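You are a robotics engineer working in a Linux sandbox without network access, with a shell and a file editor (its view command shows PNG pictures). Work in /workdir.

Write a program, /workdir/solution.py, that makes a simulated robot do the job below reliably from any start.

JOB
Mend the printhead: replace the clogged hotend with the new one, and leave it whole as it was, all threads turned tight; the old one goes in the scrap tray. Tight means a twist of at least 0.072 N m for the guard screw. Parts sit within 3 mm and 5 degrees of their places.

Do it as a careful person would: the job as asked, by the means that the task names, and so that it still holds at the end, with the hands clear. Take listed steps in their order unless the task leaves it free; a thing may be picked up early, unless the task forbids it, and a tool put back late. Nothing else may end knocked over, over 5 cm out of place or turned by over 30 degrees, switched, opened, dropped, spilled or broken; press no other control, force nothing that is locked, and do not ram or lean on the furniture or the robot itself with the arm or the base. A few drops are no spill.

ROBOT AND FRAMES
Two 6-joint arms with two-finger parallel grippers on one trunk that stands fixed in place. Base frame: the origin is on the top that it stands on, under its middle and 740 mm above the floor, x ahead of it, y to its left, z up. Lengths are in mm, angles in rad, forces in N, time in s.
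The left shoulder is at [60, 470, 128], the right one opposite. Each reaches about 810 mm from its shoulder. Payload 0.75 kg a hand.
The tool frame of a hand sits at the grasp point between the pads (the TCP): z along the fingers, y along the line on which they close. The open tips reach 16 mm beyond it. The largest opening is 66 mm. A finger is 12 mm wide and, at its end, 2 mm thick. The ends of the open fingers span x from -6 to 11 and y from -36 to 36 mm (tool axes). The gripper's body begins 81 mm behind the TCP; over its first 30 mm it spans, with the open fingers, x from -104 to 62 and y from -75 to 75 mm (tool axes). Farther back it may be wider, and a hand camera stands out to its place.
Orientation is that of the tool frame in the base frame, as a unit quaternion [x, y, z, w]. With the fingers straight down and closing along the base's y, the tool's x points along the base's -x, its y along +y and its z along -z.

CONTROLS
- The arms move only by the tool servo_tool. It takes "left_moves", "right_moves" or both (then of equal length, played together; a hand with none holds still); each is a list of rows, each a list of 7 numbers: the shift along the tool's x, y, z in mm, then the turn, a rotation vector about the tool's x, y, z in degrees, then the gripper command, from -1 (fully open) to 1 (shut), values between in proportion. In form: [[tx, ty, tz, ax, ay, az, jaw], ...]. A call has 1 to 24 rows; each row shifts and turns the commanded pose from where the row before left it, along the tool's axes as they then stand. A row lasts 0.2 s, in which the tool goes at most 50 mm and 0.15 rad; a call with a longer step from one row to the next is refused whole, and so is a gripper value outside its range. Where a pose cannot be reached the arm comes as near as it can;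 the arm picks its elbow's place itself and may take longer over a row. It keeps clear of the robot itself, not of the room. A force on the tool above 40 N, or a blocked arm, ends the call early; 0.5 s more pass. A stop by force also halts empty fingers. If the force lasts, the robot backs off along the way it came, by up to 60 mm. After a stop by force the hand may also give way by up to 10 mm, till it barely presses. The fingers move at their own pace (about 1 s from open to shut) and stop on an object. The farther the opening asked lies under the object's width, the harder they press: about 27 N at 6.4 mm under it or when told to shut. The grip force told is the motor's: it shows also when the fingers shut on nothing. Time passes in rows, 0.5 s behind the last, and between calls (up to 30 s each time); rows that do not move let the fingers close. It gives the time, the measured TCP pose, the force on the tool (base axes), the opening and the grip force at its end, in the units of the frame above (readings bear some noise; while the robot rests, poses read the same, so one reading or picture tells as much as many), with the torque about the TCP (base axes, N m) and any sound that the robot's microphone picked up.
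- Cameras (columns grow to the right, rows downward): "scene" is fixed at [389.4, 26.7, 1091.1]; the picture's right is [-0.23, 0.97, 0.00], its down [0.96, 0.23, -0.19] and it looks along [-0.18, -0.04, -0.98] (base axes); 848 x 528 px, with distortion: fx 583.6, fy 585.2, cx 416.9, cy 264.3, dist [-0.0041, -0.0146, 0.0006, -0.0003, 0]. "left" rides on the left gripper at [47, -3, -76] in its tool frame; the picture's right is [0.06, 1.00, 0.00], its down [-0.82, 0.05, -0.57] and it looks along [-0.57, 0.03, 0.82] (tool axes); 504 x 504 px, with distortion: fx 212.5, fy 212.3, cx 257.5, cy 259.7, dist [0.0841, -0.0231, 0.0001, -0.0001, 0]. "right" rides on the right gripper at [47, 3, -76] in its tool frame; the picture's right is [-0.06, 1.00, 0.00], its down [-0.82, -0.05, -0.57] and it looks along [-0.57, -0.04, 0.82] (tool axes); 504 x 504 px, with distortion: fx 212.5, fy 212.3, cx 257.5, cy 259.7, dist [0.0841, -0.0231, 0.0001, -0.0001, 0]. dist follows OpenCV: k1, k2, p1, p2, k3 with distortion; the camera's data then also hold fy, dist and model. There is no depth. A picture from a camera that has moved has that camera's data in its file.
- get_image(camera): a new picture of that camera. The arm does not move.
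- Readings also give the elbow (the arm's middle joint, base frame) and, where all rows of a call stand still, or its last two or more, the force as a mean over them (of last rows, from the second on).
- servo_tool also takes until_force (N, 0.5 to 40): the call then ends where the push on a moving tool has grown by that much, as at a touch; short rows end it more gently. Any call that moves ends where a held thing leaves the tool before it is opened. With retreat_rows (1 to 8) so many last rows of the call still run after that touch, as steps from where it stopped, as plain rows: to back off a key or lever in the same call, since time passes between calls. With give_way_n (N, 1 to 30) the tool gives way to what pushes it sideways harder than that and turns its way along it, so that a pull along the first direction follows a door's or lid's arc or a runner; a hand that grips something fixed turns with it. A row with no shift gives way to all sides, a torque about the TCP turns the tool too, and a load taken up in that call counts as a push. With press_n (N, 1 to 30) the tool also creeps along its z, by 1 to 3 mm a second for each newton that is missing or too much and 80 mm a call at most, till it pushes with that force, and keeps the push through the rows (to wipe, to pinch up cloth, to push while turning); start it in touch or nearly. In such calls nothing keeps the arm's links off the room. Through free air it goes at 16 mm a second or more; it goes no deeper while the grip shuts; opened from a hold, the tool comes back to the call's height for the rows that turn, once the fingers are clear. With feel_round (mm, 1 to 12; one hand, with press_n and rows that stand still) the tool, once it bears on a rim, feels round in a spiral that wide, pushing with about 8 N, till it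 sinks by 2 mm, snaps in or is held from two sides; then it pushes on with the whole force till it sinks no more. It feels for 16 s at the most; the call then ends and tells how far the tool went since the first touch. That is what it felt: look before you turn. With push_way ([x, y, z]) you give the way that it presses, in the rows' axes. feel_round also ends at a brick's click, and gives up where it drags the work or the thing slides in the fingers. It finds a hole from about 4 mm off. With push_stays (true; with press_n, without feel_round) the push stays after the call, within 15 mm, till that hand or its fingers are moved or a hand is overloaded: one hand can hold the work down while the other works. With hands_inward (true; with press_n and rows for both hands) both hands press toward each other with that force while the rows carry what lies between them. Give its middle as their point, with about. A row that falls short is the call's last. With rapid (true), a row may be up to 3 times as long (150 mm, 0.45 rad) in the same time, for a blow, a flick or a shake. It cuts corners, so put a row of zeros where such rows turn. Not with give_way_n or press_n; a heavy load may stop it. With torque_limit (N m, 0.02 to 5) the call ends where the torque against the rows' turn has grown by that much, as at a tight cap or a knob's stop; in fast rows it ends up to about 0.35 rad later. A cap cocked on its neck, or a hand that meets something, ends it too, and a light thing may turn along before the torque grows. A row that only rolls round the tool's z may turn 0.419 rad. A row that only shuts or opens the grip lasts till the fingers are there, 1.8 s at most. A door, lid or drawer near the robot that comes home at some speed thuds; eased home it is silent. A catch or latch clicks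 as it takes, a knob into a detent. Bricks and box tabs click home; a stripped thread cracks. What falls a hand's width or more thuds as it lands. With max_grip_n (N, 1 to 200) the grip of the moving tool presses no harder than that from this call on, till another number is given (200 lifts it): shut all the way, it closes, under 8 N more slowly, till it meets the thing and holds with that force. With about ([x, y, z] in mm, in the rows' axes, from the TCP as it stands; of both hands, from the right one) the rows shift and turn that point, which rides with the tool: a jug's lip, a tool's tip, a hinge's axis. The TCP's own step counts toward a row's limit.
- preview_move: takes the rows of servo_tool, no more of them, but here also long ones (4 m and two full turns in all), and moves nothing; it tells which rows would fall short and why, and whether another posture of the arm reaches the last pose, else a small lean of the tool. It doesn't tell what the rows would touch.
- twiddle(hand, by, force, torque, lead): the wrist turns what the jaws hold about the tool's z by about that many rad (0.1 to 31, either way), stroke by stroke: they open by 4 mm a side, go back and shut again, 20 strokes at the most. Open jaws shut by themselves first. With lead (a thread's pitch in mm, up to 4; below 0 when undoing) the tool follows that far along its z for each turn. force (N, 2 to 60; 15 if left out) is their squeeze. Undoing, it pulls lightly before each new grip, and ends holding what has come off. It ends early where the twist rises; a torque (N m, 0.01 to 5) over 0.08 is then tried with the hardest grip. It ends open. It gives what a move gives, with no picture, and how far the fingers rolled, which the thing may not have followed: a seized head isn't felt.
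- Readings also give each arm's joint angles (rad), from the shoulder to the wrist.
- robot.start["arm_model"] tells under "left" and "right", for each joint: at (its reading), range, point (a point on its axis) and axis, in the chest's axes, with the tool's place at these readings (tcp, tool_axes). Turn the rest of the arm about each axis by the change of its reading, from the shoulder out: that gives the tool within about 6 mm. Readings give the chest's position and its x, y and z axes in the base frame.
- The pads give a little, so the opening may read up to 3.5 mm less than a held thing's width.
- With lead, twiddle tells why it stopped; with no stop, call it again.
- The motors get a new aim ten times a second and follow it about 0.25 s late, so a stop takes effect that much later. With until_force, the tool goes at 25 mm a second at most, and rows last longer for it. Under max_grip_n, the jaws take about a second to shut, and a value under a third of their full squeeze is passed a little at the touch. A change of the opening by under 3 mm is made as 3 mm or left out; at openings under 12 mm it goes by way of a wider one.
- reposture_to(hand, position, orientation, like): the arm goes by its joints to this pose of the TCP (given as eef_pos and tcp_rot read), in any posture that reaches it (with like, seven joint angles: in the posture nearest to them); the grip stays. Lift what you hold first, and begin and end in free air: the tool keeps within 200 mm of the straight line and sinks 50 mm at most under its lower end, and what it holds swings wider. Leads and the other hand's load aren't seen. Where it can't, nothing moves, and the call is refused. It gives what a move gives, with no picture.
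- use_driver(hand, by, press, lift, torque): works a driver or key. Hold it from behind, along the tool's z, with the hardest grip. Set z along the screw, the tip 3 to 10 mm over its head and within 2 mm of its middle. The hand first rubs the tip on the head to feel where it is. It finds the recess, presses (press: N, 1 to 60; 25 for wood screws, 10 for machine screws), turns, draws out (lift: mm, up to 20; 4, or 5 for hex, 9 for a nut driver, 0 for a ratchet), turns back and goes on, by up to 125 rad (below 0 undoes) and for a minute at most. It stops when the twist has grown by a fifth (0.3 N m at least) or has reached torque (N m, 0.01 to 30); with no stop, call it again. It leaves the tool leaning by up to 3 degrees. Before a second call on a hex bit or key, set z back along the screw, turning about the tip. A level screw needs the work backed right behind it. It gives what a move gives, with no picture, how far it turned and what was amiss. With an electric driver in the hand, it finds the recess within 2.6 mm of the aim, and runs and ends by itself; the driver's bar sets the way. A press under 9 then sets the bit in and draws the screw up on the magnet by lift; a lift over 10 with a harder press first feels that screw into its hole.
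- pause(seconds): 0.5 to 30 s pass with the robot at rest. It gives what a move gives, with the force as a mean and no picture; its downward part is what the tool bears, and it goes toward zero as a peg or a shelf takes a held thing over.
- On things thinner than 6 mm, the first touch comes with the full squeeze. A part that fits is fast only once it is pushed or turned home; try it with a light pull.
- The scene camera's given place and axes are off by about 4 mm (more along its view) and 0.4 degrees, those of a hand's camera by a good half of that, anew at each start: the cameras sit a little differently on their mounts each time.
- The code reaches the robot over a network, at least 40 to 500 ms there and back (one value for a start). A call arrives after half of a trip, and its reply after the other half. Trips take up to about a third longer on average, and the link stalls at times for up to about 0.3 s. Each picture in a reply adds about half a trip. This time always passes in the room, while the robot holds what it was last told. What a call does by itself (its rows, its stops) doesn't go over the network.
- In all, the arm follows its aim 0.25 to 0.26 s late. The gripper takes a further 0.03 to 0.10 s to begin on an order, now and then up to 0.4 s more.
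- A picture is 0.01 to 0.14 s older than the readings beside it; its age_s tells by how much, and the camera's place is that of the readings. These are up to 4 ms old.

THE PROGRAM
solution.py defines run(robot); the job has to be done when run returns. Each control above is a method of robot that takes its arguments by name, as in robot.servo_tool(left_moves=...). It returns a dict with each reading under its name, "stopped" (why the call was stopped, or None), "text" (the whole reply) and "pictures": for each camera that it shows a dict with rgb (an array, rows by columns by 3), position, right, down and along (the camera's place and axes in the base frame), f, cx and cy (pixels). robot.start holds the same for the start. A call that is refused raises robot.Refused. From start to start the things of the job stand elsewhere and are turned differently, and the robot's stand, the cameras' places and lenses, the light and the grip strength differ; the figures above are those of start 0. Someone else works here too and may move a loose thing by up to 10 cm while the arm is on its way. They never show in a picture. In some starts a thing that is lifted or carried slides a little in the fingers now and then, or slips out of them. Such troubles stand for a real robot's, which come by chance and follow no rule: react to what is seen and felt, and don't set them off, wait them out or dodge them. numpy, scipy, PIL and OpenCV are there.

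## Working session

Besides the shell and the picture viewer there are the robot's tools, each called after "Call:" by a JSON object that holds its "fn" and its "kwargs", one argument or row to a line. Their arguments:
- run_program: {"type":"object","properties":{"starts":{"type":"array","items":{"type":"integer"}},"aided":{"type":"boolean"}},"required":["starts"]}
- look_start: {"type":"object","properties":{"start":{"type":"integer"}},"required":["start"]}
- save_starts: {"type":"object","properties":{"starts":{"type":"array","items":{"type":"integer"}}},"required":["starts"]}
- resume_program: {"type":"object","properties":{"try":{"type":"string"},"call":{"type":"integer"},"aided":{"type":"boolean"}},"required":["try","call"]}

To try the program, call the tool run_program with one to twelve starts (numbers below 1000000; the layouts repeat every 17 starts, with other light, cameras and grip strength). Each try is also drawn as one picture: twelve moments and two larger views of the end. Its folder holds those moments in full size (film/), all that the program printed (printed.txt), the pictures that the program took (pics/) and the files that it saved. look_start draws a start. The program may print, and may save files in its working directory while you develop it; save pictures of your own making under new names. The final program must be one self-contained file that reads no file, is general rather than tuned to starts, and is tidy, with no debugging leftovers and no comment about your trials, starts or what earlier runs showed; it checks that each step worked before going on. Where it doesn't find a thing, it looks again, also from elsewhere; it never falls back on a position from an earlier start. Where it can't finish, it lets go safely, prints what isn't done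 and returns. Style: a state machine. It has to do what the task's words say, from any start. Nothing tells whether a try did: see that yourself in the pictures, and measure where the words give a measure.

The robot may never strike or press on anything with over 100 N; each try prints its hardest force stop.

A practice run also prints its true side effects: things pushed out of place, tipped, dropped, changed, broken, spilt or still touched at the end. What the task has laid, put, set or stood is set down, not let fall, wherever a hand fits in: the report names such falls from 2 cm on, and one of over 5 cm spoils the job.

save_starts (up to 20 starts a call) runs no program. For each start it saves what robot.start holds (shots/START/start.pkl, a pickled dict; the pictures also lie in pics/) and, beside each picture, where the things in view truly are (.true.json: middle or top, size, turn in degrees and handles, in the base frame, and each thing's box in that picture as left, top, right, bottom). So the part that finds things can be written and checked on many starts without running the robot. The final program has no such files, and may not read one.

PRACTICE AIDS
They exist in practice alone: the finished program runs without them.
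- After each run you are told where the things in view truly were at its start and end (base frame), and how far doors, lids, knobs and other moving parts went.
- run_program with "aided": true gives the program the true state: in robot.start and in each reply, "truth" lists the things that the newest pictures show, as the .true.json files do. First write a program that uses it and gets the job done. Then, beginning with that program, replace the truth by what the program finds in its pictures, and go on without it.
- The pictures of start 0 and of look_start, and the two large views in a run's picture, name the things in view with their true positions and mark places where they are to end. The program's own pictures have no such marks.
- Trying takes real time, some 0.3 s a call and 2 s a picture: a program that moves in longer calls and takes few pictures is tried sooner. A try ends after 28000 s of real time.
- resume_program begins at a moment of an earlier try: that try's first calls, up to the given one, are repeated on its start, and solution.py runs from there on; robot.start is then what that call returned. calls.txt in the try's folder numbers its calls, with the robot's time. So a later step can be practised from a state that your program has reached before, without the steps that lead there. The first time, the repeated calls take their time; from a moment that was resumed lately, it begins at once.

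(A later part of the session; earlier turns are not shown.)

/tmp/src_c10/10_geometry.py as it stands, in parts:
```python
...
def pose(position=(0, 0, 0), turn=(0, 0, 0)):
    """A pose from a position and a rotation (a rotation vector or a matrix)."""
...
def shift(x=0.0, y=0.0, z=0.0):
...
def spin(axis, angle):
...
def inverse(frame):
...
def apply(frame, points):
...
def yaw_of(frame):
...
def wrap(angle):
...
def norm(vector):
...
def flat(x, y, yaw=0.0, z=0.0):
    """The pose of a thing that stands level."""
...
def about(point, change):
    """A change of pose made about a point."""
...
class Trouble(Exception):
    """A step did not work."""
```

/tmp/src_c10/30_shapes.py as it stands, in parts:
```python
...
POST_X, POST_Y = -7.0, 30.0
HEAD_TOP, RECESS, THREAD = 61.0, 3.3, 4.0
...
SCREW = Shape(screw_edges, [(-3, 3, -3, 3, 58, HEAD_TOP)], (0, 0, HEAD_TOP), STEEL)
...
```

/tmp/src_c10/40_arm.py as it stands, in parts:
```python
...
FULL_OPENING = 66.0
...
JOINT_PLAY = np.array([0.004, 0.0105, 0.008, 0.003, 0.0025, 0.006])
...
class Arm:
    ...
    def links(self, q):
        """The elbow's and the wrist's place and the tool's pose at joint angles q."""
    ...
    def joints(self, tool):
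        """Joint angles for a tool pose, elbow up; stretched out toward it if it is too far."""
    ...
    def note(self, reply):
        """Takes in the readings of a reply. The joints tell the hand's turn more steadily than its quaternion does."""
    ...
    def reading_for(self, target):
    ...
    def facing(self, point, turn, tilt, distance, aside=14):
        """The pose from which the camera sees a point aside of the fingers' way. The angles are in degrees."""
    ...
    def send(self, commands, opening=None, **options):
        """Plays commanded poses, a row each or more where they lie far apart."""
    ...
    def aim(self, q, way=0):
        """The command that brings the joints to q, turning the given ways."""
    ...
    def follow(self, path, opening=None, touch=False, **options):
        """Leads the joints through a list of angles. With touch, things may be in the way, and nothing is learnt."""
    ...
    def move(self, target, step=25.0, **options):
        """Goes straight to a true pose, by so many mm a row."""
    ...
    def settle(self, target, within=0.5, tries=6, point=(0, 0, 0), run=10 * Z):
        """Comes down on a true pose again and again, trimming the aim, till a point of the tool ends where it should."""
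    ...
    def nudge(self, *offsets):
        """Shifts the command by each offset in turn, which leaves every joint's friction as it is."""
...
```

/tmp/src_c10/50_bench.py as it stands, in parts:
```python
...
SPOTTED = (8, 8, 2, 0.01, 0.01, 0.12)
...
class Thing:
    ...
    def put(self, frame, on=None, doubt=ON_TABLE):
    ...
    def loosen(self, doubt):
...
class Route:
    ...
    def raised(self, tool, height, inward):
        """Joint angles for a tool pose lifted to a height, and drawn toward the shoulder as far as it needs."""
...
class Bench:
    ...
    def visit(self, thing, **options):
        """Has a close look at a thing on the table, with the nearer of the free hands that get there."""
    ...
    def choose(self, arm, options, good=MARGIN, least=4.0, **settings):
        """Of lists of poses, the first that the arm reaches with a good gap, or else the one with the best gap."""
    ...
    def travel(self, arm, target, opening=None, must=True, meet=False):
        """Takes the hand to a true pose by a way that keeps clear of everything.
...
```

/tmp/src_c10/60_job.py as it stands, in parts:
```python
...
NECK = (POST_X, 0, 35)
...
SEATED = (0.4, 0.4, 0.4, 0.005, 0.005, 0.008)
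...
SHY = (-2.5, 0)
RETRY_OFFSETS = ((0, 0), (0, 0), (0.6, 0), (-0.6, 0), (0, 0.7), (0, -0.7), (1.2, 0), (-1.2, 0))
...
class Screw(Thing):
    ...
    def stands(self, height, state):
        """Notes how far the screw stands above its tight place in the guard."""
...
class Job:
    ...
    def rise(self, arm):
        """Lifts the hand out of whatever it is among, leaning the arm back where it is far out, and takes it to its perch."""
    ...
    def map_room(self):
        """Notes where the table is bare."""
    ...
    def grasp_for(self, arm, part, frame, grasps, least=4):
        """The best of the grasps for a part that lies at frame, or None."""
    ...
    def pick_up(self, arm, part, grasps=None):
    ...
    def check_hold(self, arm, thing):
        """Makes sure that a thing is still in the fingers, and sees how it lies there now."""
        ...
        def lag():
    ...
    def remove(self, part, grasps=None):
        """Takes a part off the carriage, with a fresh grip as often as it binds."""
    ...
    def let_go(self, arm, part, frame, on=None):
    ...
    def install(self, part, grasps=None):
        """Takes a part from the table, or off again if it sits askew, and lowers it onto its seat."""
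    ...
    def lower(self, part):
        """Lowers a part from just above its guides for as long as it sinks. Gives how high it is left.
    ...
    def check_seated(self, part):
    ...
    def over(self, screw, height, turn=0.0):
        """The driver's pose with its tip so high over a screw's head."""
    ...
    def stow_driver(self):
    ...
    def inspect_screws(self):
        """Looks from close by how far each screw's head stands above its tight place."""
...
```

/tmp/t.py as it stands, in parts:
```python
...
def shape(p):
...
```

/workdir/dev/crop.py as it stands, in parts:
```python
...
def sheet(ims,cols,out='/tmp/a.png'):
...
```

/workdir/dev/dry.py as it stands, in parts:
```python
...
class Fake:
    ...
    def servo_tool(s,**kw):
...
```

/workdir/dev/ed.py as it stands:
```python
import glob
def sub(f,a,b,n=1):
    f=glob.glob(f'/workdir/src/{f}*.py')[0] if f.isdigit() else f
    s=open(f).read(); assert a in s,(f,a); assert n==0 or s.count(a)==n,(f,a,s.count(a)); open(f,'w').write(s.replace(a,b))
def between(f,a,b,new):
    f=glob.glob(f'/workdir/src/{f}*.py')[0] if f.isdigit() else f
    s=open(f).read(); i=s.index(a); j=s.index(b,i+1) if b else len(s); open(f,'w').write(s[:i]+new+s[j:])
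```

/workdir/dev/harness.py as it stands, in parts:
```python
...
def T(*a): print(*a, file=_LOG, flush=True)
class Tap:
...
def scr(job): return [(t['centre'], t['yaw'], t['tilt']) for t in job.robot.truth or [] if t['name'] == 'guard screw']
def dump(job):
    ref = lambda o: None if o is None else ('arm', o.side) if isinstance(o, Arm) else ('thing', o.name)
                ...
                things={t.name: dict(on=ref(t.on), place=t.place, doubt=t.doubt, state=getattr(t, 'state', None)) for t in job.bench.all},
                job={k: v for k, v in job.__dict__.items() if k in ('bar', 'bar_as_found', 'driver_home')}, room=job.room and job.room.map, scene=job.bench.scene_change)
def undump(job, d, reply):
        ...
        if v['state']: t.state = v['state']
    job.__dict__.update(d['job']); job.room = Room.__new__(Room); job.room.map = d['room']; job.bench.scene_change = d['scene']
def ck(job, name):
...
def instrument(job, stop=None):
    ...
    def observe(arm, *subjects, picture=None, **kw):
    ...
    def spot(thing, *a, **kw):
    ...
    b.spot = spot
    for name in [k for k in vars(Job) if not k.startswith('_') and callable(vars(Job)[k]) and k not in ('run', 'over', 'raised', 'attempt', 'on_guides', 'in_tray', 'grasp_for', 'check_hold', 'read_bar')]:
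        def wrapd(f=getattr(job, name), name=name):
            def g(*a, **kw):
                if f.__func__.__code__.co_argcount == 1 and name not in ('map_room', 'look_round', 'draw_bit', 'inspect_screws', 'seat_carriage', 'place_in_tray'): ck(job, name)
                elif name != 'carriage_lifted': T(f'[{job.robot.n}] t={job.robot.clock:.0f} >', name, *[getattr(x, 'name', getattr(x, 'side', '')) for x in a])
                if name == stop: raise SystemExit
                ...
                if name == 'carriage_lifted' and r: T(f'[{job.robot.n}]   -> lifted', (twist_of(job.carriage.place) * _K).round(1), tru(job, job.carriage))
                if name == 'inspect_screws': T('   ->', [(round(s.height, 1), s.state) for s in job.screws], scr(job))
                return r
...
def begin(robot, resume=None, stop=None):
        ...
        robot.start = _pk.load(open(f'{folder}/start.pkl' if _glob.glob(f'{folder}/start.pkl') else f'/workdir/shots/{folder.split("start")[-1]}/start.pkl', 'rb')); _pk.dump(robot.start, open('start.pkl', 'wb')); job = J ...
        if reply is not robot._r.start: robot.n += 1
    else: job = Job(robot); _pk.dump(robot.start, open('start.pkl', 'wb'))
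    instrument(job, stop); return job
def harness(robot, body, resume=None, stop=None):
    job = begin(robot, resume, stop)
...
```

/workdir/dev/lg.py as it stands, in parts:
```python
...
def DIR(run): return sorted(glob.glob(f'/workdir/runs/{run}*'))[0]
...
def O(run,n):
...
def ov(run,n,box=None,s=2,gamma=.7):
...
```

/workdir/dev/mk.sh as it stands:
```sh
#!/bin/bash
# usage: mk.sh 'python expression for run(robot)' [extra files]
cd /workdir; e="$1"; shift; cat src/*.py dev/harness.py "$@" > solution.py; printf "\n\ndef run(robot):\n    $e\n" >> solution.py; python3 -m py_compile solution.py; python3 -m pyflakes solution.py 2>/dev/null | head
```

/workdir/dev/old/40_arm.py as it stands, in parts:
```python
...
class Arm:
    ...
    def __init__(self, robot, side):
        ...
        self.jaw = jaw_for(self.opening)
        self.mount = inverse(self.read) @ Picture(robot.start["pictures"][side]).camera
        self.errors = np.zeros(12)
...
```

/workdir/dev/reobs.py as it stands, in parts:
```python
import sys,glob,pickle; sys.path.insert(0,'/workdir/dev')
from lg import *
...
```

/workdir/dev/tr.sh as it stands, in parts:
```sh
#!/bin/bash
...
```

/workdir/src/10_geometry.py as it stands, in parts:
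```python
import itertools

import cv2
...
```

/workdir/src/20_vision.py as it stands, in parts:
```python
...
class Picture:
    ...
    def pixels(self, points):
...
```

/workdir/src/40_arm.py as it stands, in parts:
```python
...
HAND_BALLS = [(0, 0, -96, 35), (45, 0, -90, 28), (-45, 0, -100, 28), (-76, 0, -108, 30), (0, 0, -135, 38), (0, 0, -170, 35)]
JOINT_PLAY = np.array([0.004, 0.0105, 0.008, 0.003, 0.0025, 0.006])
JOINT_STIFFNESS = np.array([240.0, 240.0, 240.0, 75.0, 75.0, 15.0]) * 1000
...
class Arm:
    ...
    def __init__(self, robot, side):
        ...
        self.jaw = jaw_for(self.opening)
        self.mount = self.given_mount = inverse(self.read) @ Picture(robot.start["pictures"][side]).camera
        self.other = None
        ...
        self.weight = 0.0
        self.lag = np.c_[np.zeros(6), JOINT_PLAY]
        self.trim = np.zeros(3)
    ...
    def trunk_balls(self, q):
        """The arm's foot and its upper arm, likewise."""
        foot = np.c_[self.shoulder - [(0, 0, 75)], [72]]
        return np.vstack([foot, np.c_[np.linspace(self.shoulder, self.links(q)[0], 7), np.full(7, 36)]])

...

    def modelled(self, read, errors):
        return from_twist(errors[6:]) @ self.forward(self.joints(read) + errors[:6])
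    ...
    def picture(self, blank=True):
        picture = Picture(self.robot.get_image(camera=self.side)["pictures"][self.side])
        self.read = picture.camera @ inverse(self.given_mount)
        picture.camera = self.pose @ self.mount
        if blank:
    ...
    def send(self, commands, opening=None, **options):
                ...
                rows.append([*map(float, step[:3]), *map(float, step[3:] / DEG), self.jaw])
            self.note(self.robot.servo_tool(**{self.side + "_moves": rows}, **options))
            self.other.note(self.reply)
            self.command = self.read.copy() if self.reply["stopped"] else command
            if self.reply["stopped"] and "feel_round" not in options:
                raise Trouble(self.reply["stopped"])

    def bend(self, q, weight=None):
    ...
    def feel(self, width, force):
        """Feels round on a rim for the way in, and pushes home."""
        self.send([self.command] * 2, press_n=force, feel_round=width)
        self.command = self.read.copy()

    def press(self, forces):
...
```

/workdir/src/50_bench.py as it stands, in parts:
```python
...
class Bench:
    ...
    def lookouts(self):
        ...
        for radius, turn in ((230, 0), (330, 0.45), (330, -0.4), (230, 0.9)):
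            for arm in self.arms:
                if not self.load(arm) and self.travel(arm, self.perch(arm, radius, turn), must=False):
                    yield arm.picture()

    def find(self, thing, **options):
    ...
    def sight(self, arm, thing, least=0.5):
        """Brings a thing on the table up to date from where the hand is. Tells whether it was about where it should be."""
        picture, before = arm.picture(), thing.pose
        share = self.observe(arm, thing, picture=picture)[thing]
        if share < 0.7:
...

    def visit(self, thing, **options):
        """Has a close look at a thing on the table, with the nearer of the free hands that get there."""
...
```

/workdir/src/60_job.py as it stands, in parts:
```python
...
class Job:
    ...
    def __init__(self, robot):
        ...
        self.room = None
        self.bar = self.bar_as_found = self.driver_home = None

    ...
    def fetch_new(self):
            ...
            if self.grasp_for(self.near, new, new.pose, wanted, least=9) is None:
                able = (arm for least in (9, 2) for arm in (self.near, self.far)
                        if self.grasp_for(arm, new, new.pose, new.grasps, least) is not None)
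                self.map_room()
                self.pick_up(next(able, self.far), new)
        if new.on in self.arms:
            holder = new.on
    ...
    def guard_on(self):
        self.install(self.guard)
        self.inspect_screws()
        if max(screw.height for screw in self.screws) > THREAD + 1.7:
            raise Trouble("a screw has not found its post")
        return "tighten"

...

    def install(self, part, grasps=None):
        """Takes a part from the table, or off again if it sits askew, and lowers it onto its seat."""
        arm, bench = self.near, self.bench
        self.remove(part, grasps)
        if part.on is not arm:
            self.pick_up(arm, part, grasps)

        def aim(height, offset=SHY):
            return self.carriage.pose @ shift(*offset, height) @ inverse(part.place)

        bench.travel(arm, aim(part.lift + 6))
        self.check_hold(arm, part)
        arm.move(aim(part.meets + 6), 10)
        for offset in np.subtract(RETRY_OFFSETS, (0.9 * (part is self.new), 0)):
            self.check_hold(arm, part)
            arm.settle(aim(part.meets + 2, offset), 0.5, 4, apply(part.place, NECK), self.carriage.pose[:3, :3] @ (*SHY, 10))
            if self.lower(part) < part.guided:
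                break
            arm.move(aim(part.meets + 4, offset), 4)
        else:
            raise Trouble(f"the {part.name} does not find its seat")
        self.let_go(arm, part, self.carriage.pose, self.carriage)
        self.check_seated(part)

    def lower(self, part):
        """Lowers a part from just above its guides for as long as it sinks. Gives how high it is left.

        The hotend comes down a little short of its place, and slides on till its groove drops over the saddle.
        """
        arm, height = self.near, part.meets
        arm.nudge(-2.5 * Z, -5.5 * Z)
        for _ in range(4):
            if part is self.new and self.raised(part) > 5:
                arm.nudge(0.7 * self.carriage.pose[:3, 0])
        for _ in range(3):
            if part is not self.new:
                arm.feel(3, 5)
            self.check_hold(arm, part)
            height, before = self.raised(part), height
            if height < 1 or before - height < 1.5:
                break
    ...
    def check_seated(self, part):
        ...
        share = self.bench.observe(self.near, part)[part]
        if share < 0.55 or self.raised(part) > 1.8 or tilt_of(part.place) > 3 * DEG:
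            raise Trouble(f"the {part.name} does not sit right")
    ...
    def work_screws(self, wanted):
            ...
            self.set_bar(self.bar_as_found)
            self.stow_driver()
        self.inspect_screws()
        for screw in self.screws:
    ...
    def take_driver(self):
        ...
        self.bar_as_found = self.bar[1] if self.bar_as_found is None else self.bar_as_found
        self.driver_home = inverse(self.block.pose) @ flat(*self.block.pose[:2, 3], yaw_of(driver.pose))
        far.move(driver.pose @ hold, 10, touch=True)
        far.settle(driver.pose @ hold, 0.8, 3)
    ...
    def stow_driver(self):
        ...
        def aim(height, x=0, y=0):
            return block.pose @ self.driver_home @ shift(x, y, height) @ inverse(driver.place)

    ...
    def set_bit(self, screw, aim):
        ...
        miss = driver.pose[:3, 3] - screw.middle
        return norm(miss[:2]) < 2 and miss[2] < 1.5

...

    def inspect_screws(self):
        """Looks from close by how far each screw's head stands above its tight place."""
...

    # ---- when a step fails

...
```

```bash
cd /workdir; python3 - <<'E'
import sys; sys.path.insert(0,'/workdir/dev')
from ed import *
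# ---- arm
sub('40','JOINT_PLAY = np','JOINT_SAG = np.array([0, -0.012, -0.011, 0, -0.002, 0])\nJOINT_PLAY = np')
sub('40','''        self.mount = self.given_mount = inverse''','''        self.mount = inverse''')
sub('40','self.lag = np.c_[np.zeros(6), JOINT_PLAY]','self.lag = np.c_[JOINT_SAG, JOINT_PLAY]')
sub('40','''        foot = np.c_[self.shoulder - [(0, 0, 75)], [72]]
        return np.vstack([foot, np.c_[np.linspace(self.shoulder, self.links(q)[0], 7), np.full(7, 36)]])''',
'''        foot = np.c_[self.shoulder - [(0, 0, 75), (0, 0, 10)], [80, 100]]
        return np.vstack([foot, np.c_[np.linspace(self.shoulder, self.links(q)[0], 7), np.full(7, 36)]])''')
sub('40','''    def modelled(self''','''    def call(self, control, **arguments):
        reply = control(**arguments)
        self.note(reply)
        self.other.note(reply)

    def modelled(self''')
sub('40','''        picture = Picture(self.robot.get_image(camera=self.side)["pictures"][self.side])
        self.read = picture.camera @ inverse(self.given_mount)
''','''        self.call(self.robot.pause, seconds=0.5)
        picture = Picture(self.robot.get_image(camera=self.side)["pictures"][self.side])
''')
sub('40','''            self.note(self.robot.servo_tool(**{self.side + "_moves": rows}, **options))
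            self.other.note(self.reply)
            self.command = self.read.copy() if self.reply["stopped"] else command
            if self.reply["stopped"] and "feel_round" not in options:
                raise Trouble(self.reply["stopped"])
''','''            self.call(self.robot.servo_tool, **{self.side + "_moves": rows}, **options)
            self.command = command
            short = [f"the {key}" for key in self.reply if "out of reach" in key]
            why = self.reply["stopped"] or "".join(short)
            if why:
                self.hold()
                raise Trouble(why)

    def hold(self):
        """Commands the pose that the arm is in outright, where it is not known what the commanded pose has become."""
        self.command = self.aim(self.joints(self.read))
        with contextlib.suppress(self.robot.Refused):
            self.call(self.robot.reposture_to, hand=self.side, position=self.command[:3, 3].tolist(),
                      orientation=Rotation.from_matrix(self.command[:3, :3]).as_quat().tolist(),
                      like=self.reply[self.side + "_joint angles"])
''')
sub('40','''        self.send([self.command] * 2, press_n=force, feel_round=width)
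        self.command = self.read.copy()
''','''        self.call(self.robot.servo_tool, **{self.side + "_moves": [[0] * 6 + [self.jaw]] * 2}, press_n=force, feel_round=width)
        self.hold()
''')
sub('10','import itertools\n','import contextlib\nimport itertools\n')
# ---- bench
between('50','''        picture, before = arm.picture(), thing.pose
        share = self.observe(arm, thing, picture=picture)[thing]''','''    def visit(''','''        picture, before, known = arm.picture(), thing.pose, not thing.vague

        def way():
            return norm(thing.middle - apply(before, thing.shape.mark))

        share = self.observe(arm, thing, picture=picture)[thing]
        if share < 0.7:
            seen = thing.place, thing.doubt
            thing.loosen(SPOTTED)
            found = self.spot(thing, [picture], 140)
            unmoved = found and known and way() < 12
            if found and not unmoved and self.observe(arm, thing, picture=picture)[thing] > max(share + 0.1, 0.55):
                return False
            thing.place, thing.doubt = seen
            if share < (0.3 if unmoved else least):
                thing.loosen(SPOTTED)
                raise Trouble(f"the {thing.name} is not where it was")
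        return way() < 8 and abs(wrap(yaw_of(thing.pose) - yaw_of(before))) < 0.12

''')
# ---- job
sub('60','''        for arm in self.arms:
            self.rise(arm)
''','''        for arm in self.arms:
            arm.hold()
            self.rise(arm)
''')
sub('60','''                able = (arm for least in (9, 2) for arm in (self.near, self.far)
                        if self.grasp_for(arm, new, new.pose, new.grasps, least) is not None)
                self.map_room()
                self.pick_up(next(able, self.far), new)
''','''                able = ((arm, new.grasps[:count]) for count, least in ((2, 9), (6, 9), (2, 2), (10, 2)) for arm in (self.near, self.far)
                        if self.grasp_for(arm, new, new.pose, new.grasps[:count], least) is not None)
                self.map_room()
                arm, grasps = next(able, (self.far, new.grasps))
                self.pick_up(arm, new, grasps)
''')
sub('60','return norm(miss[:2]) < 2 and miss[2] < 1.5','return norm(miss[:2]) < 3.6 and -RECESS - 3 < miss[2] < 1.5')
sub('60','''        self.driver_home = inverse(self.block.pose) @ flat(*self.block.pose[:2, 3], yaw_of(driver.pose))
''','''        yaw = yaw_of(inverse(self.block.pose) @ driver.pose)
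        self.driver_yaw = yaw if self.driver_yaw is None else yaw + wrap(2 * (self.driver_yaw - yaw)) / 2
''')
sub('60','block.pose @ self.driver_home @ shift(x, y, height)','block.pose @ spin(Z, self.driver_yaw) @ shift(x, y, height)')
sub('60','self.bar_as_found = self.driver_home = None','self.bar_as_found = self.driver_yaw = None')
sub('dev/harness.py',"'driver_home')","'driver_yaw')")
sub('dev/harness.py',"job.__dict__.update(d['job']);","job.__dict__.update(d['job']); job.driver_yaw = job.driver_yaw if 'driver_home' not in d['job'] or d['job']['driver_home'] is None else yaw_of(d['job']['driver_home']);")
sub('dev/harness.py',"        if reply is not robot._r.start: robot.n += 1\n","""        if reply is not robot._r.start: robot.n += 1
        for a in job.arms:
            if hasattr(a, 'given_mount'): a.lag[:, 0] = JOINT_SAG; a.lag_doubt = np.tile(np.diag([0.004, 0.001]) ** 2, (6, 1, 1)); del a.given_mount; a.hold()
""")
between('60','    def install(self','    def lower(self','''    def install(self, part, grasps=None):
        """Takes a part from the table, or off again if it sits askew, and lowers it onto its seat."""
        arm = self.near
        self.remove(part, grasps)
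        if part.on is not arm:
            self.pick_up(arm, part, grasps)
        self.bench.travel(arm, self.above_seat(part, part.lift + 6))
        self.check_hold(arm, part)
        arm.move(self.above_seat(part, part.meets + 7), 10)
        if part is self.guard:
            self.land_screws()
            self.land_guard()
        else:
            self.land(part)
        self.let_go(arm, part, self.carriage.pose, self.carriage)
        self.check_seated(part)

    def above_seat(self, part, height, offset=SHY):
        """The hand's pose that has a part so high over its seat."""
        return self.carriage.pose @ shift(*offset, height) @ inverse(part.place)

    def come_down(self, part, target, within, tries):
        self.near.settle(target, within, tries, apply(part.place, NECK), self.carriage.pose[:3, :3] @ (*SHY, 10))

    def land(self, part):
        for offset in np.subtract(RETRY_OFFSETS, (0.9 * (part is self.new), 0)):
            self.check_hold(self.near, part)
            self.come_down(part, self.above_seat(part, part.meets + 2, offset), 0.5, 4)
            if self.lower(part) < part.guided:
                return
            self.near.move(self.above_seat(part, part.meets + 4, offset), 4)
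        raise Trouble(f"the {part.name} does not find its seat")

    def screw_misses(self):
        """How far, by a look, each screw that hangs in the held guard is off its post, along and across the printhead."""
        guard = self.guard
        guard.loosen((0.4, 0.4, 0.4, 0.008, 0.008, 0.008))
        for screw in self.screws:
            screw.put(guard.pose @ screw.seat, guard, (0.9, 0.9, 0.1, 0.002, 0.002, 0.002))
        shares = self.bench.observe(self.near, guard, *self.screws)
        return np.array([apply(inverse(self.carriage.pose), screw.middle)[:2] - screw.seat[:2, 3] if shares[screw] > 0.45 else (9, 9)
                         for screw in self.screws])

    def land_screws(self):
        """The screws hang loosely in the guard, so it is they that are aimed at the posts, and lowered into their mouths."""
        arm, guard = self.near, self.guard
        for _ in range(5):
            self.check_hold(arm, guard)
            self.come_down(guard, self.above_seat(guard, guard.meets + 5, (0, 0)), 1.2, 3)
            misses = self.screw_misses()
            for attempt in range(8):
                if np.abs(misses).max() > 6:
                    raise Trouble("a screw does not hang in the guard")
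                turn = spin(Z, (misses[0, 0] - misses[1, 0]) / (2 * POST_Y))
                change = shift(*-misses.mean(0), guard.meets + 1.7 - self.raised(guard)) @ about(NECK, turn)
                self.come_down(guard, self.carriage.pose @ change @ inverse(self.carriage.pose) @ arm.pose, 0.45, 3)
                misses = self.screw_misses()
                if np.linalg.norm(misses, axis=1).max() < 0.6 + 0.05 * attempt:
                    break
            arm.nudge(*np.linspace(0, (THREAD + 0.8 - self.raised(guard)) * Z, 3)[1:])
            if np.linalg.norm(self.screw_misses(), axis=1).max() < 0.9:
                return
            arm.move(shift(0, 0, 7) @ arm.pose, 2.5)
        raise Trouble("the screws do not find their posts")

    def land_guard(self):
        """Lowers the guard in ever smaller circles, so that its skirt slips over the fan."""
        arm, guard = self.near, self.guard
        for radius in (0.8, 1.4, 2.0, 2.0):
            angles, top = np.arange(17) * np.pi / 4, self.raised(guard)
            rounds = [self.above_seat(guard, height, wide * np.array([np.cos(angle), np.sin(angle)])) for angle, height, wide
                      in zip(angles, np.linspace(top, -6, 17).clip(-1.5), np.linspace(3 * radius, 0, 17).clip(0, radius))]
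            arm.follow([arm.joints(arm.reading_for(tool)) for tool in rounds], touch=True)
            self.check_hold(arm, guard)
            if self.guard_gap() < 2:
                return

    def guard_gap(self):
        """How far the guard's highest corner is above its seat."""
        return apply(inverse(self.carriage.pose) @ self.guard.pose, grid((-50, -8), (-21, 21), [0]))[:, 2].max()

''')
sub('60','''        self.install(self.guard)
        self.inspect_screws()
        if max(screw.height for screw in self.screws) > THREAD + 1.7:
            raise Trouble("a screw has not found its post")
''','''        self.install(self.guard)
        self.inspect_guard()
''')
sub('60','''            self.stow_driver()
        self.inspect_screws()''','''            self.stow_driver()
        self.inspect_guard()''')
between('60','    def inspect_screws(self','    # ---- when a step fails','''    def inspect_guard(self):
        """Looks from two sides whether the guard lies flat, and how far each screw's head stands above its tight place."""
        bench, near, guard = self.bench, self.near, self.guard
        between = apply(guard.pose, (POST_X - 10, 0, HEAD_TOP))
        views = bench.choose(near, ([near.facing(between, swing + side, tilt, distance) for side in (40, -40)]
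                                    for distance in (140, 165) for tilt in (28, 18) for swing in (0, 25, -25)))
        if not views:
            raise Trouble("no clear view of the screws")
        guard.put(self.carriage.pose, self.carriage, (1, 1, 1.5, 0.05, 0.05, 0.02))
        for screw in self.screws:
            screw.put(self.carriage.pose @ screw.seat @ shift(0, 0, THREAD / 2), self.carriage, (0.3, 0.3, 2.5, 0.002, 0.002, 0.002))
        shares = []
        for view in views:
            bench.travel(near, view, FULL_OPENING)
            shares.append(bench.observe(near, guard, *self.screws))
        gap, heights = self.guard_gap(), [screw.place[2, 3] for screw in self.screws]
        guard.put(self.carriage.pose, self.carriage, SEATED)
        for screw, height in zip(self.screws, heights):
            screw.on = guard
            contradicts = height > 2.6 if screw.state == "tight" else height < 1.6
            screw.stands(height, "unknown" if contradicts else screw.state)
        for thing in (guard, *self.screws):
            if max(share[thing] for share in shares) < 0.45:
                raise Trouble(f"the {thing.name} is not to be seen in its place")
        if gap > 2.3:
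            raise Trouble("the fan guard does not lie flat")

''')
sub('60','''self.raised(part) > 1.8 or tilt_of''','''self.raised(part) > 1.8 + 1.4 * (part is self.clamp) or tilt_of''')
sub('dev/harness.py',"'inspect_screws', 'seat_carriage'","'inspect_guard', 'screw_misses', 'land_screws', 'land_guard', 'guard_gap', 'seat_carriage'")
sub('dev/harness.py',"if name == 'inspect_screws':","if name in ('screw_misses', 'guard_gap'): T('   ->', name, np.round(r, 1).tolist(), 'h %.1f' % job.raised(job.guard), rel(job))\n                if name == 'inspect_guard':")
sub('dev/harness.py',"elif name != 'carriage_lifted':","elif name not in ('carriage_lifted', 'screw_misses', 'guard_gap'):")
sub('dev/harness.py',"'over', 'raised',","'over', 'raised', 'above_seat', 'come_down',")
sub('dev/harness.py',"def dump(job):","""def rel(job):
    c = [t['centre'] for t in job.robot.truth or [] if t['name'] == 'printhead carriage']; c = np.array(c[0]) * (1, 1, 0) if c else 0
    return ' | '.join('%d %d %d y%d t%d' % (*(t['centre'] - c), t['yaw'], t['tilt']) for t in job.robot.truth or [] if t['name'] in ('small fan', 'fan guard', 'guard screw'))
def dump(job):""")
E
cat > dev/e44.py <<'E'
def body(j, n=4):
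    for k in range(n):
        for st in ('guard_off', 'guard_on'):
            for _ in range(3):
                if j.attempt(getattr(j, st)): break
            else: return
E
dev/mk.sh "harness(robot, body, resume=('067_start11',176))" dev/e44.py
```

```text
(no output)
```

Call:
{"fn": "resume_program", "kwargs": {
  "try": "067_start11",
  "call": 176,
  "aided": true
}}

```text
start 11: the program ran to its end; ended at 798 s after 478 calls; force stops 0; side effects: ph guard is still touched; picture: runs/074_start11/film.png
truly, at the start (base frame, mm): new hotend middle [158.0, -55.0, 11.0], turned 68.0 degrees; neck clamp middle [131.0, 70.0, 35.0], turned -90.0 degrees; fan duct middle [112.0, 70.0, 29.0], turned -90.0 degrees; small fan middle [109.0, 70.0, 49.0], turned -90.0 degrees; fan guard middle [112.0, 70.0, 53.0], turned -90.0 degrees; guard screw middle [131.0, 100.0, 54.0], turned -90.0 degrees; guard screw middle [131.0, 40.0, 54.0], turned -90.0 degrees; clogged hotend middle [106.0, 70.0, 23.0], turned -90.0 degrees; scrap tray top [81.0, -241.0, 4.0], turned -46.0 degrees; leaflet middle [439.0, 102.0, 133.0], turned -83.0 degrees; cross screwdriver middle [248.0, -239.0, 101.0], turned -101.0 degrees; electric cross screwdriver middle [233.0, -321.0, 159.0], turned -101.0 degrees; tool block middle [240.0, -280.0, 35.0], turned -101.0 degrees; printhead carriage middle [138.0, 70.0, 30.0], turned -90.0 degrees; scrap tray middle [81.0, -241.0, 13.0], turned -46.0 degrees; screw block middle [-2.0, 240.0, 7.0], turned -90.0 degrees
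truly, at the end (base frame, mm): new hotend middle [158.0, -55.0, 11.0], turned 68.0 degrees; neck clamp middle [131.0, 71.0, 35.0], turned -90.0 degrees; fan duct middle [112.0, 71.0, 29.0], turned -90.0 degrees; small fan middle [108.0, 71.0, 49.0], turned -90.0 degrees; fan guard middle [123.0, 257.0, 318.0], turned -73.0 degrees; guard screw middle [133.0, 290.0, 315.0], turned -93.0 degrees; guard screw middle [151.0, 233.0, 321.0], turned -27.0 degrees; clogged hotend middle [106.0, 71.0, 23.0], turned -90.0 degrees; scrap tray top [81.0, -241.0, 4.0], turned -46.0 degrees; electric cross screwdriver middle [233.0, -324.0, 159.0], turned -116.0 degrees; cross screwdriver middle [248.0, -239.0, 101.0], turned -101.0 degrees; way bar (green end pushed in: it drives in; red: o middle [237.0, -325.0, 108.0], slid to -5.0 (shut -5.0, open 5.0); electric cross screwdriver shaft middle [232.0, -322.0, 55.0], turned to 11316.1 degrees (shut 0.0, open 360.0); tool block middle [240.0, -280.0, 35.0], turned -101.0 degrees; scrap tray middle [81.0, -241.0, 13.0], turned -46.0 degrees; screw block middle [-2.0, 240.0, 7.0], turned -90.0 degrees
truly, parts that move: way bar (green end pushed in: it drives in; red: o slides from -5 (shut) to 5 (open) mm: -5 at the start, -5 to -5 on the way, -5 at the end; electric cross screwdriver shaft turns from 0 (shut) to 360 (open) degrees: 11316.1 at the start, 11316.1 to 11316.1 on the way, 11316.1 at the end
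Trouble: the fan guard does not sit right
Trouble: the screws do not find their posts
Trouble: the screws do not find their posts
t 797.9 calls 654
```

```bash
cd /workdir; dev/tr.sh 074 | grep -E '^===|->|##|!!|> land|> check_seated' | sed 's/screw_misses//' | cut -c1-150 | head -90
```

```text
=== guard_off call 178 t=259
 -> draw_off True [([131, 98, 73], -102, 0), ([131, 38, 72], -15, 0)]
=== guard_on call 214 t=302
[230] t=319 > land_screws
 ->  [[-0.8, 0.7], [-1.1, 0.8]] h 10.8 -29 0 49 y-90 t0 | -26 -1 64 y-90 t1 | -8 30 65 y-103 t1 | -8 -30 65 y-15 t1
 ->  [[0.9, -0.7], [1.1, -0.7]] h 8.3 -29 0 49 y-90 t0 | -25 -2 62 y-90 t1 | -7 29 62 y-102 t1 | -7 -31 62 y-15 t1
 ->  [[0.2, 0.1], [0.2, -0.1]] h 8.2 -29 0 49 y-90 t0 | -25 -1 62 y-90 t1 | -7 29 62 y-103 t1 | -7 -30 62 y-15 t1
 ->  [[0.6, 0.4], [0.6, 0]] h 4.5 -29 1 49 y-91 t0 | -25 0 58 y-90 t2 | -7 31 59 y-99 t2 | -7 -30 58 y-17 t0
[248] t=338 > land_guard
 -> guard_gap 3.8 h 3.4 -29 0 49 y-91 t0 | -26 -1 57 y-89 t0 | -7 30 58 y-99 t0 | -7 -30 58 y-17 t0
 -> guard_gap 4.2 h 3.9 -30 -1 50 y-90 t2 | -26 -1 57 y-90 t1 | -7 30 58 y-99 t0 | -7 -30 58 y-17 t0
 -> guard_gap 0.6 h 0.2 -30 -1 49 y-90 t0 | -27 -1 54 y-90 t0 | -7 30 58 y-99 t0 | -7 -30 58 y-16 t0
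[260] t=358 > check_seated fan guard
 -> guard_gap 0.5 h 0.5 -30 -1 49 y-90 t0 | -27 0 54 y-90 t0 | -7 30 58 y-99 t0 | -7 -30 58 y-16 t0
 -> [((4.1), 'loose'), ((4.0), 'loose')] [([131, 100, 58], -99, 0), ([131, 40, 58], -16, 0)]
=== guard_off call 270 t=372
 -> draw_off True [([131, 100, 70], -100, 1), ([131, 40, 70], -16, 1)]
=== guard_on call 313 t=419
[330] t=438 > land_screws
 ->  [[1.1, 0.6], [0.8, 0.8]] h 11.3 -30 1 49 y-90 t0 | -26 0 65 y-90 t0 | -6 30 65 y-103 t0 | -7 -29 65 y-20 t0
 ->  [[-0.1, 0.1], [-0.2, 0.4]] h 8.9 -30 1 49 y-90 t0 | -27 0 62 y-90 t0 | -8 30 63 y-103 t0 | -8 -30 62 y-20 t0
 ->  [[0.5, 0.3], [0.6, -0.3]] h 3.9 -29 1 49 y-90 t0 | -27 0 57 y-90 t0 | -7 30 58 y-103 t0 | -7 -30 58 y-19 t0
[343] t=451 > land_guard
 -> guard_gap 3.3 h 1.8 -29 0 49 y-89 t1 | -26 -1 56 y-90 t4 | -7 30 58 y-104 t0 | -7 -30 58 y-19 t0
 -> guard_gap 3.2 h 2.0 -29 0 50 y-90 t2 | -27 -1 56 y-90 t3 | -7 30 58 y-104 t0 | -7 -30 58 y-19 t0
 -> guard_gap 3.0 h 2.4 -29 0 50 y-90 t2 | -26 -1 56 y-90 t3 | -7 30 58 y-103 t0 | -7 -30 58 y-19 t0
 -> guard_gap 3.1 h 2.2 -29 0 50 y-90 t2 | -26 -1 56 y-89 t3 | -7 30 58 y-103 t0 | -7 -30 58 y-19 t0
[358] t=478 > check_seated fan guard
[362] ## Trouble: the fan guard does not sit right
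=== recover call 362 t=480
=== guard_on call 373 t=490
 -> draw_off True [([132, 100, 76], -103, 4), ([132, 40, 72], -18, 4)]
[402] t=523 > land_screws
 ->  [[-0.1, 2.4], [-0.7, 1.1]] h 10.5 -29 1 49 y-90 t0 | -26 4 64 y-92 t1 | -6 34 65 y-107 t1 | -9 -26 64 y-21 t1
 ->  [[-0.2, 1.1], [-0.7, 0.8]] h 8.3 -29 1 49 y-90 t0 | -26 1 62 y-92 t1 | -6 31 63 y-106 t1 | -9 -29 62 y-20 t1
 ->  [[-0.4, 1], [-0.4, 0.5]] h 8.5 -29 1 49 y-90 t0 | -26 1 62 y-91 t0 | -6 31 63 y-106 t0 | -9 -29 62 y-20 t0
 ->  [[0, -0.3], [-0.5, -0.4]] h 8.6 -29 1 49 y-90 t0 | -26 0 62 y-91 t0 | -6 30 63 y-106 t0 | -9 -30 63 y-20 t0
 ->  [[-0.5, -0.7], [1.2, -1.2]] h 4.0 -29 0 49 y-90 t0 | -26 -1 58 y-91 t0 | -7 30 58 y-110 t0 | -7 -30 58 y-13 t0
 ->  [[-0.8, 0.4], [0.6, 0.3]] h 11.0 -29 0 49 y-90 t0 | -27 1 65 y-91 t1 | -8 31 65 y-110 t1 | -8 -30 64 y-13 t1
 ->  [[-0.2, -0.4], [0.1, -1.3]] h 8.1 -29 0 49 y-90 t0 | -26 1 62 y-92 t1 | -7 30 62 y-111 t1 | -8 -31 61 y-40 t1
 ->  [[0.3, 0.2], [0.5, -0.6]] h 9.0 -29 0 49 y-90 t0 | -26 2 63 y-93 t2 | -6 31 63 y-111 t2 | -8 -30 62 y-40 t2
 ->  [[-0.4, 0.4], [0.2, -0.4]] h 7.4 -29 0 49 y-90 t0 | -27 2 61 y-93 t2 | -7 31 62 y-111 t2 | -9 -30 61 y-40 t3
 ->  [[-0.2, -0.8], [1.3, -2.1]] h 5.0 -29 0 49 y-90 t0 | -27 2 59 y-93 t2 | -7 30 60 y-111 t2 | -8 -30 60 y-40 t5
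 ->  [[-0.4, -0.2], [1.3, 0.3]] h 11.3 -29 0 49 y-90 t0 | -26 2 65 y-91 t1 | -8 31 65 y-110 t1 | -7 -29 65 y-39 t1
 ->  [[-0.1, -0.2], [-0.1, 0.3]] h 7.2 -29 0 49 y-90 t0 | -27 3 61 y-93 t1 | -8 31 61 y-111 t1 | -9 -29 61 y-41 t1
 ->  [[0, -0.5], [0.6, -1.5]] h 5.5 -29 0 49 y-90 t0 | -27 2 59 y-93 t1 | -7 30 60 y-111 t1 | -9 -29 61 y-41 t3
 ->  [[-0.5, -1.4], [1.3, -1.2]] h 11.1 -29 1 49 y-90 t0 | -27 1 65 y-91 t1 | -8 30 65 y-110 t1 | -8 -30 65 y-39 t1
 ->  [[0.8, 0.9], [0.7, 1.2]] h 7.6 -29 1 49 y-90 t0 | -26 4 61 y-93 t1 | -7 32 62 y-111 t1 | -8 -28 61 y-40 t1
 ->  [[-0.1, -0.6], [-0.5, 0.3]] h 9.7 -29 1 49 y-90 t0 | -27 3 63 y-93 t2 | -8 31 65 y-111 t2 | -9 -27 63 y-38 t2
 ->  [[0.3, -0.6], [0.9, -2]] h 4.8 -29 1 49 y-90 t0 | -27 2 58 y-93 t2 | -7 31 60 y-111 t2 | -9 -28 61 y-38 t9
 ->  [[0.1, -1.2], [1.5, -0.9]] h 12.0 -29 1 49 y-90 t0 | -27 1 66 y-91 t1 | -8 30 66 y-109 t1 | -7 -30 66 y-36 t1
 ->  [[1.5, 0.2], [1.5, 0.4]] h 9.7 -29 1 49 y-90 t0 | -26 3 63 y-92 t1 | -6 31 64 y-110 t1 | -7 -29 63 y-38 t1
 ->  [[-0, -0.5], [-0.2, -0.2]] h 7.9 -29 1 49 y-90 t0 | -27 2 61 y-92 t1 | -8 31 62 y-110 t1 | -9 -29 61 y-38 t1
 ->  [[0.4, -0.5], [0.8, -1.4]] h 5.2 -29 1 49 y-90 t0 | -27 2 59 y-92 t1 | -7 31 60 y-110 t1 | -9 -29 61 y-38 t2
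[504] ## Trouble: the screws do not find their posts
=== recover call 504 t=633
=== guard_on call 513 t=642
[517] t=650 > land_screws
 ->  [[-0, -0.2], [1.3, 0.1]] h 10.6 -29 1 49 y-90 t0 | -27 2 64 y-91 t1 | -8 31 65 y-109 t1 | -7 -29 64 y-34 t1
 ->  [[3.2, 0.8], [3.1, 1.2]] h 7.7 -29 1 49 y-90 t0 | -24 3 61 y-92 t1 | -4 31 62 y-110 t1 | -5 -28 61 y-36 t1
 ->  [[0.2, -0.4], [0.4, 0]] h 7.8 -29 1 49 y-90 t0 | -27 2 62 y-92 t1 | -8 30 62 y-110 t1 | -8 -29 61 y-35 t1
 ->  [[0.5, -0.6], [1.3, -1]] h 3.9 -29 1 49 y-90 t0 | -26 2 58 y-92 t1 | -7 30 58 y-110 t0 | -7 -30 58 y-34 t0
 ->  [[0.2, -0.8], [2, -0.6]] h 9.8 -29 1 49 y-90 t0 | -26 1 63 y-91 t0 | -8 30 64 y-108 t0 | -7 -30 64 y-34 t0
 ->  [[-0, -0.9], [0.3, -0.6]] h 8.9 -29 1 49 y-90 t0 | -27 2 63 y-92 t1 | -8 30 63 y-109 t1 | -8 -30 63 y-35 t1
 ->  [[0.5, 1.4], [0.8, 1.9]] h 8.3 -29 1 49 y-90 t0 | -27 4 62 y-92 t1 | -7 32 63 y-109 t1 | -8 -27 62 y-35 t1
 ->  [[-0.2, 0.5], [-0.6, 1.8]] h 7.3 -29 1 49 y-90 t0 | -28 3 61 y-93 t1 | -8 32 62 y-110 t1 | -9 -27 61 y-35 t1
 ->  [[0.3, -0.2], [0.3, 1.1]] h 8.0 -29 1 49 y-90 t0 | -27 3 62 y-92 t1 | -8 31 63 y-110 t1 | -9 -28 61 y-35 t1
 ->  [[1.2, 0.6], [1.4, 1.1]] h 7.6 -29 1 49 y-90 t0 | -26 3 62 y-92 t1 | -7 32 62 y-110 t1 | -7 -27 61 y-34 t1
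 ->  [[-0.1, 0.2], [-0.3, 1.6]] h 7.4 -29 1 49 y-90 t0 | -28 3 61 y-92 t1 | -8 31 62 y-110 t1 | -9 -27 61 y-34 t1
 ->  [[-0.6, -1.8], [-0.3, -1]] h 7.6 -29 1 49 y-90 t0 | -28 1 61 y-92 t2 | -9 29 62 y-109 t2 | -9 -30 61 y-33 t2
 ->  [[0.7, -1.1], [0.7, -0.7]] h 9.3 -29 1 49 y-90 t0 | -27 2 63 y-92 t2 | -7 30 64 y-110 t2 | -8 -30 62 y-33 t2
 ->  [[0.8, 0.2], [1.6, -2.3]] h 5.1 -30 1 49 y-90 t0 | -26 3 59 y-91 t2 | -7 32 61 y-103 t9 | -8 -29 61 y-31 t10
 ->  [[0.5, -0.1], [1.1, 0.2]] h 10.2 -30 1 49 y-90 t0 | -26 2 64 y-91 t1 | -7 31 65 y-103 t1 | -7 -29 64 y-32 t1
 ->  [[0.3, 0.3], [0.1, 1.2]] h 7.8 -30 1 49 y-90 t0 | -27 2 62 y-91 t1 | -7 31 62 y-102 t1 | -8 -28 62 y-33 t1
 ->  [[-0.1, -0.3], [0.1, 0.6]] h 8.6 -30 1 49 y-90 t0 | -28 1 63 y-91 t0 | -8 30 63 y-102 t0 | -8 -29 63 y-33 t0
 ->  [[0.3, -0.1], [0.6, -0.9]] h 5.5 -30 1 49 y-90 t0 | -28 2 59 y-91 t0 | -7 31 60 y-114 t0 | -8 -29 61 y-33 t4
 ->  [[0.2, -0.2], [0.4, 0.3]] h 11.4 -30 1 49 y-90 t0 | -28 2 65 y-91 t0 | -7 30 66 y-111 t0 | -8 -29 65 y-33 t0
 ->  [[0.8, -0.4], [0.7, 0.2]] h 9.1 -30 1 49 y-90 t0 | -27 2 63 y-91 t1 | -7 30 63 y-112 t1 | -8 -29 63 y-33 t1
 ->  [[0.1, -0.2], [0.3, 0.5]] h 8.0 -30 1 49 y-90 t0 | -28 2 62 y-91 t1 | -7 30 62 y-111 t1 | -8 -29 62 y-33 t1
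 ->  [[0.7, -0.2], [1.1, 0]] h 5.5 -30 1 49 y-90 t0 | -27 2 59 y-91 t1 | -7 31 60 y-111 t1 | -7 -29 59 y-46 t1
 ->  [[0.6, -1.6], [1.1, -1.6]] h 10.8 -30 1 49 y-90 t0 | -27 1 64 y-91 t1 | -7 29 65 y-111 t1 | -7 -31 65 y-45 t1
 ->  [[0.5, -0.7], [0.8, -0.6]] h 9.1 -30 1 49 y-90 t0 | -27 2 63 y-91 t1 | -7 30 63 y-112 t1 | -8 -30 63 y-46 t1
 ->  [[0.7, 0.3], [0.8, 0.4]] h 7.6 -30 1 49 y-90 t0 | -27 3 61 y-91 t1 | -7 31 62 y-112 t1 | -8 -29 62 y-46 t1
 ->  [[-0.1, -0.2], [-0.2, -0.1]] h 8.5 -30 1 49 y-90 t0 | -28 2 62 y-92 t1 | -8 31 63 y-112 t1 | -9 -29 63 y-46 t1
 ->  [[0.3, -0.5], [0.4, -1.8]] h 4.6 -30 1 49 y-90 t0 | -28 2 58 y-92 t1 | -7 30 58 y-112 t0 | -9 -30 61 y-46 t1
[645] ## Trouble: the screws do not find their posts
=== recover call 645 t=789
=== end call 654 t=798
[654] ## t 797.9 calls 654
```

```bash
cd /workdir; dev/tr.sh 074 | grep -B1 'screw_misses' | grep -o '^\[[0-9]*\]\|h [0-9.]* ' | tr -d '\n' | cut -c1-420; echo; python3 -c "
import sys; sys.path.insert(0,'dev')
from lg import *
import re
T=open(DIR('074')+'/trace.txt').read().split('\n'); N=[int(re.match(r'\[(\d+)',T[i-1])[1]) for i,l in enumerate(T) if 'screw_misses' in l]
ims=[ov('074',N[3],None,1).resize((420,420))]
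for n in (N[3],N[5],N[11],N[10]):
    p=O('074',n)
    for k in ('left guard screw','right guard screw'):
        c=p.pixels(apply(p.d['placed'][k],[(0,0,59)]))[0].round().astype(int); w=21
        ims.append(over(p,[(SCREW,p.d['placed'][k])],(c[0]-w,c[1]-w,c[0]+w,c[1]+w),10))
sheet([ims[i] for i in (0,1,2,3,4,0,5,6,7,8)],5)
"
```

```text
[236]h 10.8 [241]h 8.3 [245]h 8.2 [248]h 4.5 [336]h 11.3 [340]h 8.9 [343]h 3.9 [408]h 10.5 [413]h 8.3 [418]h 8.5 [423]h 8.6 [426]h 4.0 [433]h 11.0 [438]h 8.1 [441]h 9.0 [445]h 7.4 [448]h 5.0 [455]h 11.3 [460]h 7.2 [463]h 5.5 [470]h 11.1 [475]h 7.6 [480]h 9.7 [483]h 4.8 [491]h 12.0 [496]h 9.7 [500]h 7.9 [503]h 5.2 [523]h 10.6 [528]h 7.7 [531]h 7.8 [534]h 3.9 [540]h 9.8 [545]h 8.9 [550]h 8.3 [555]h 7.3 [559]h 8.0 [564]
```

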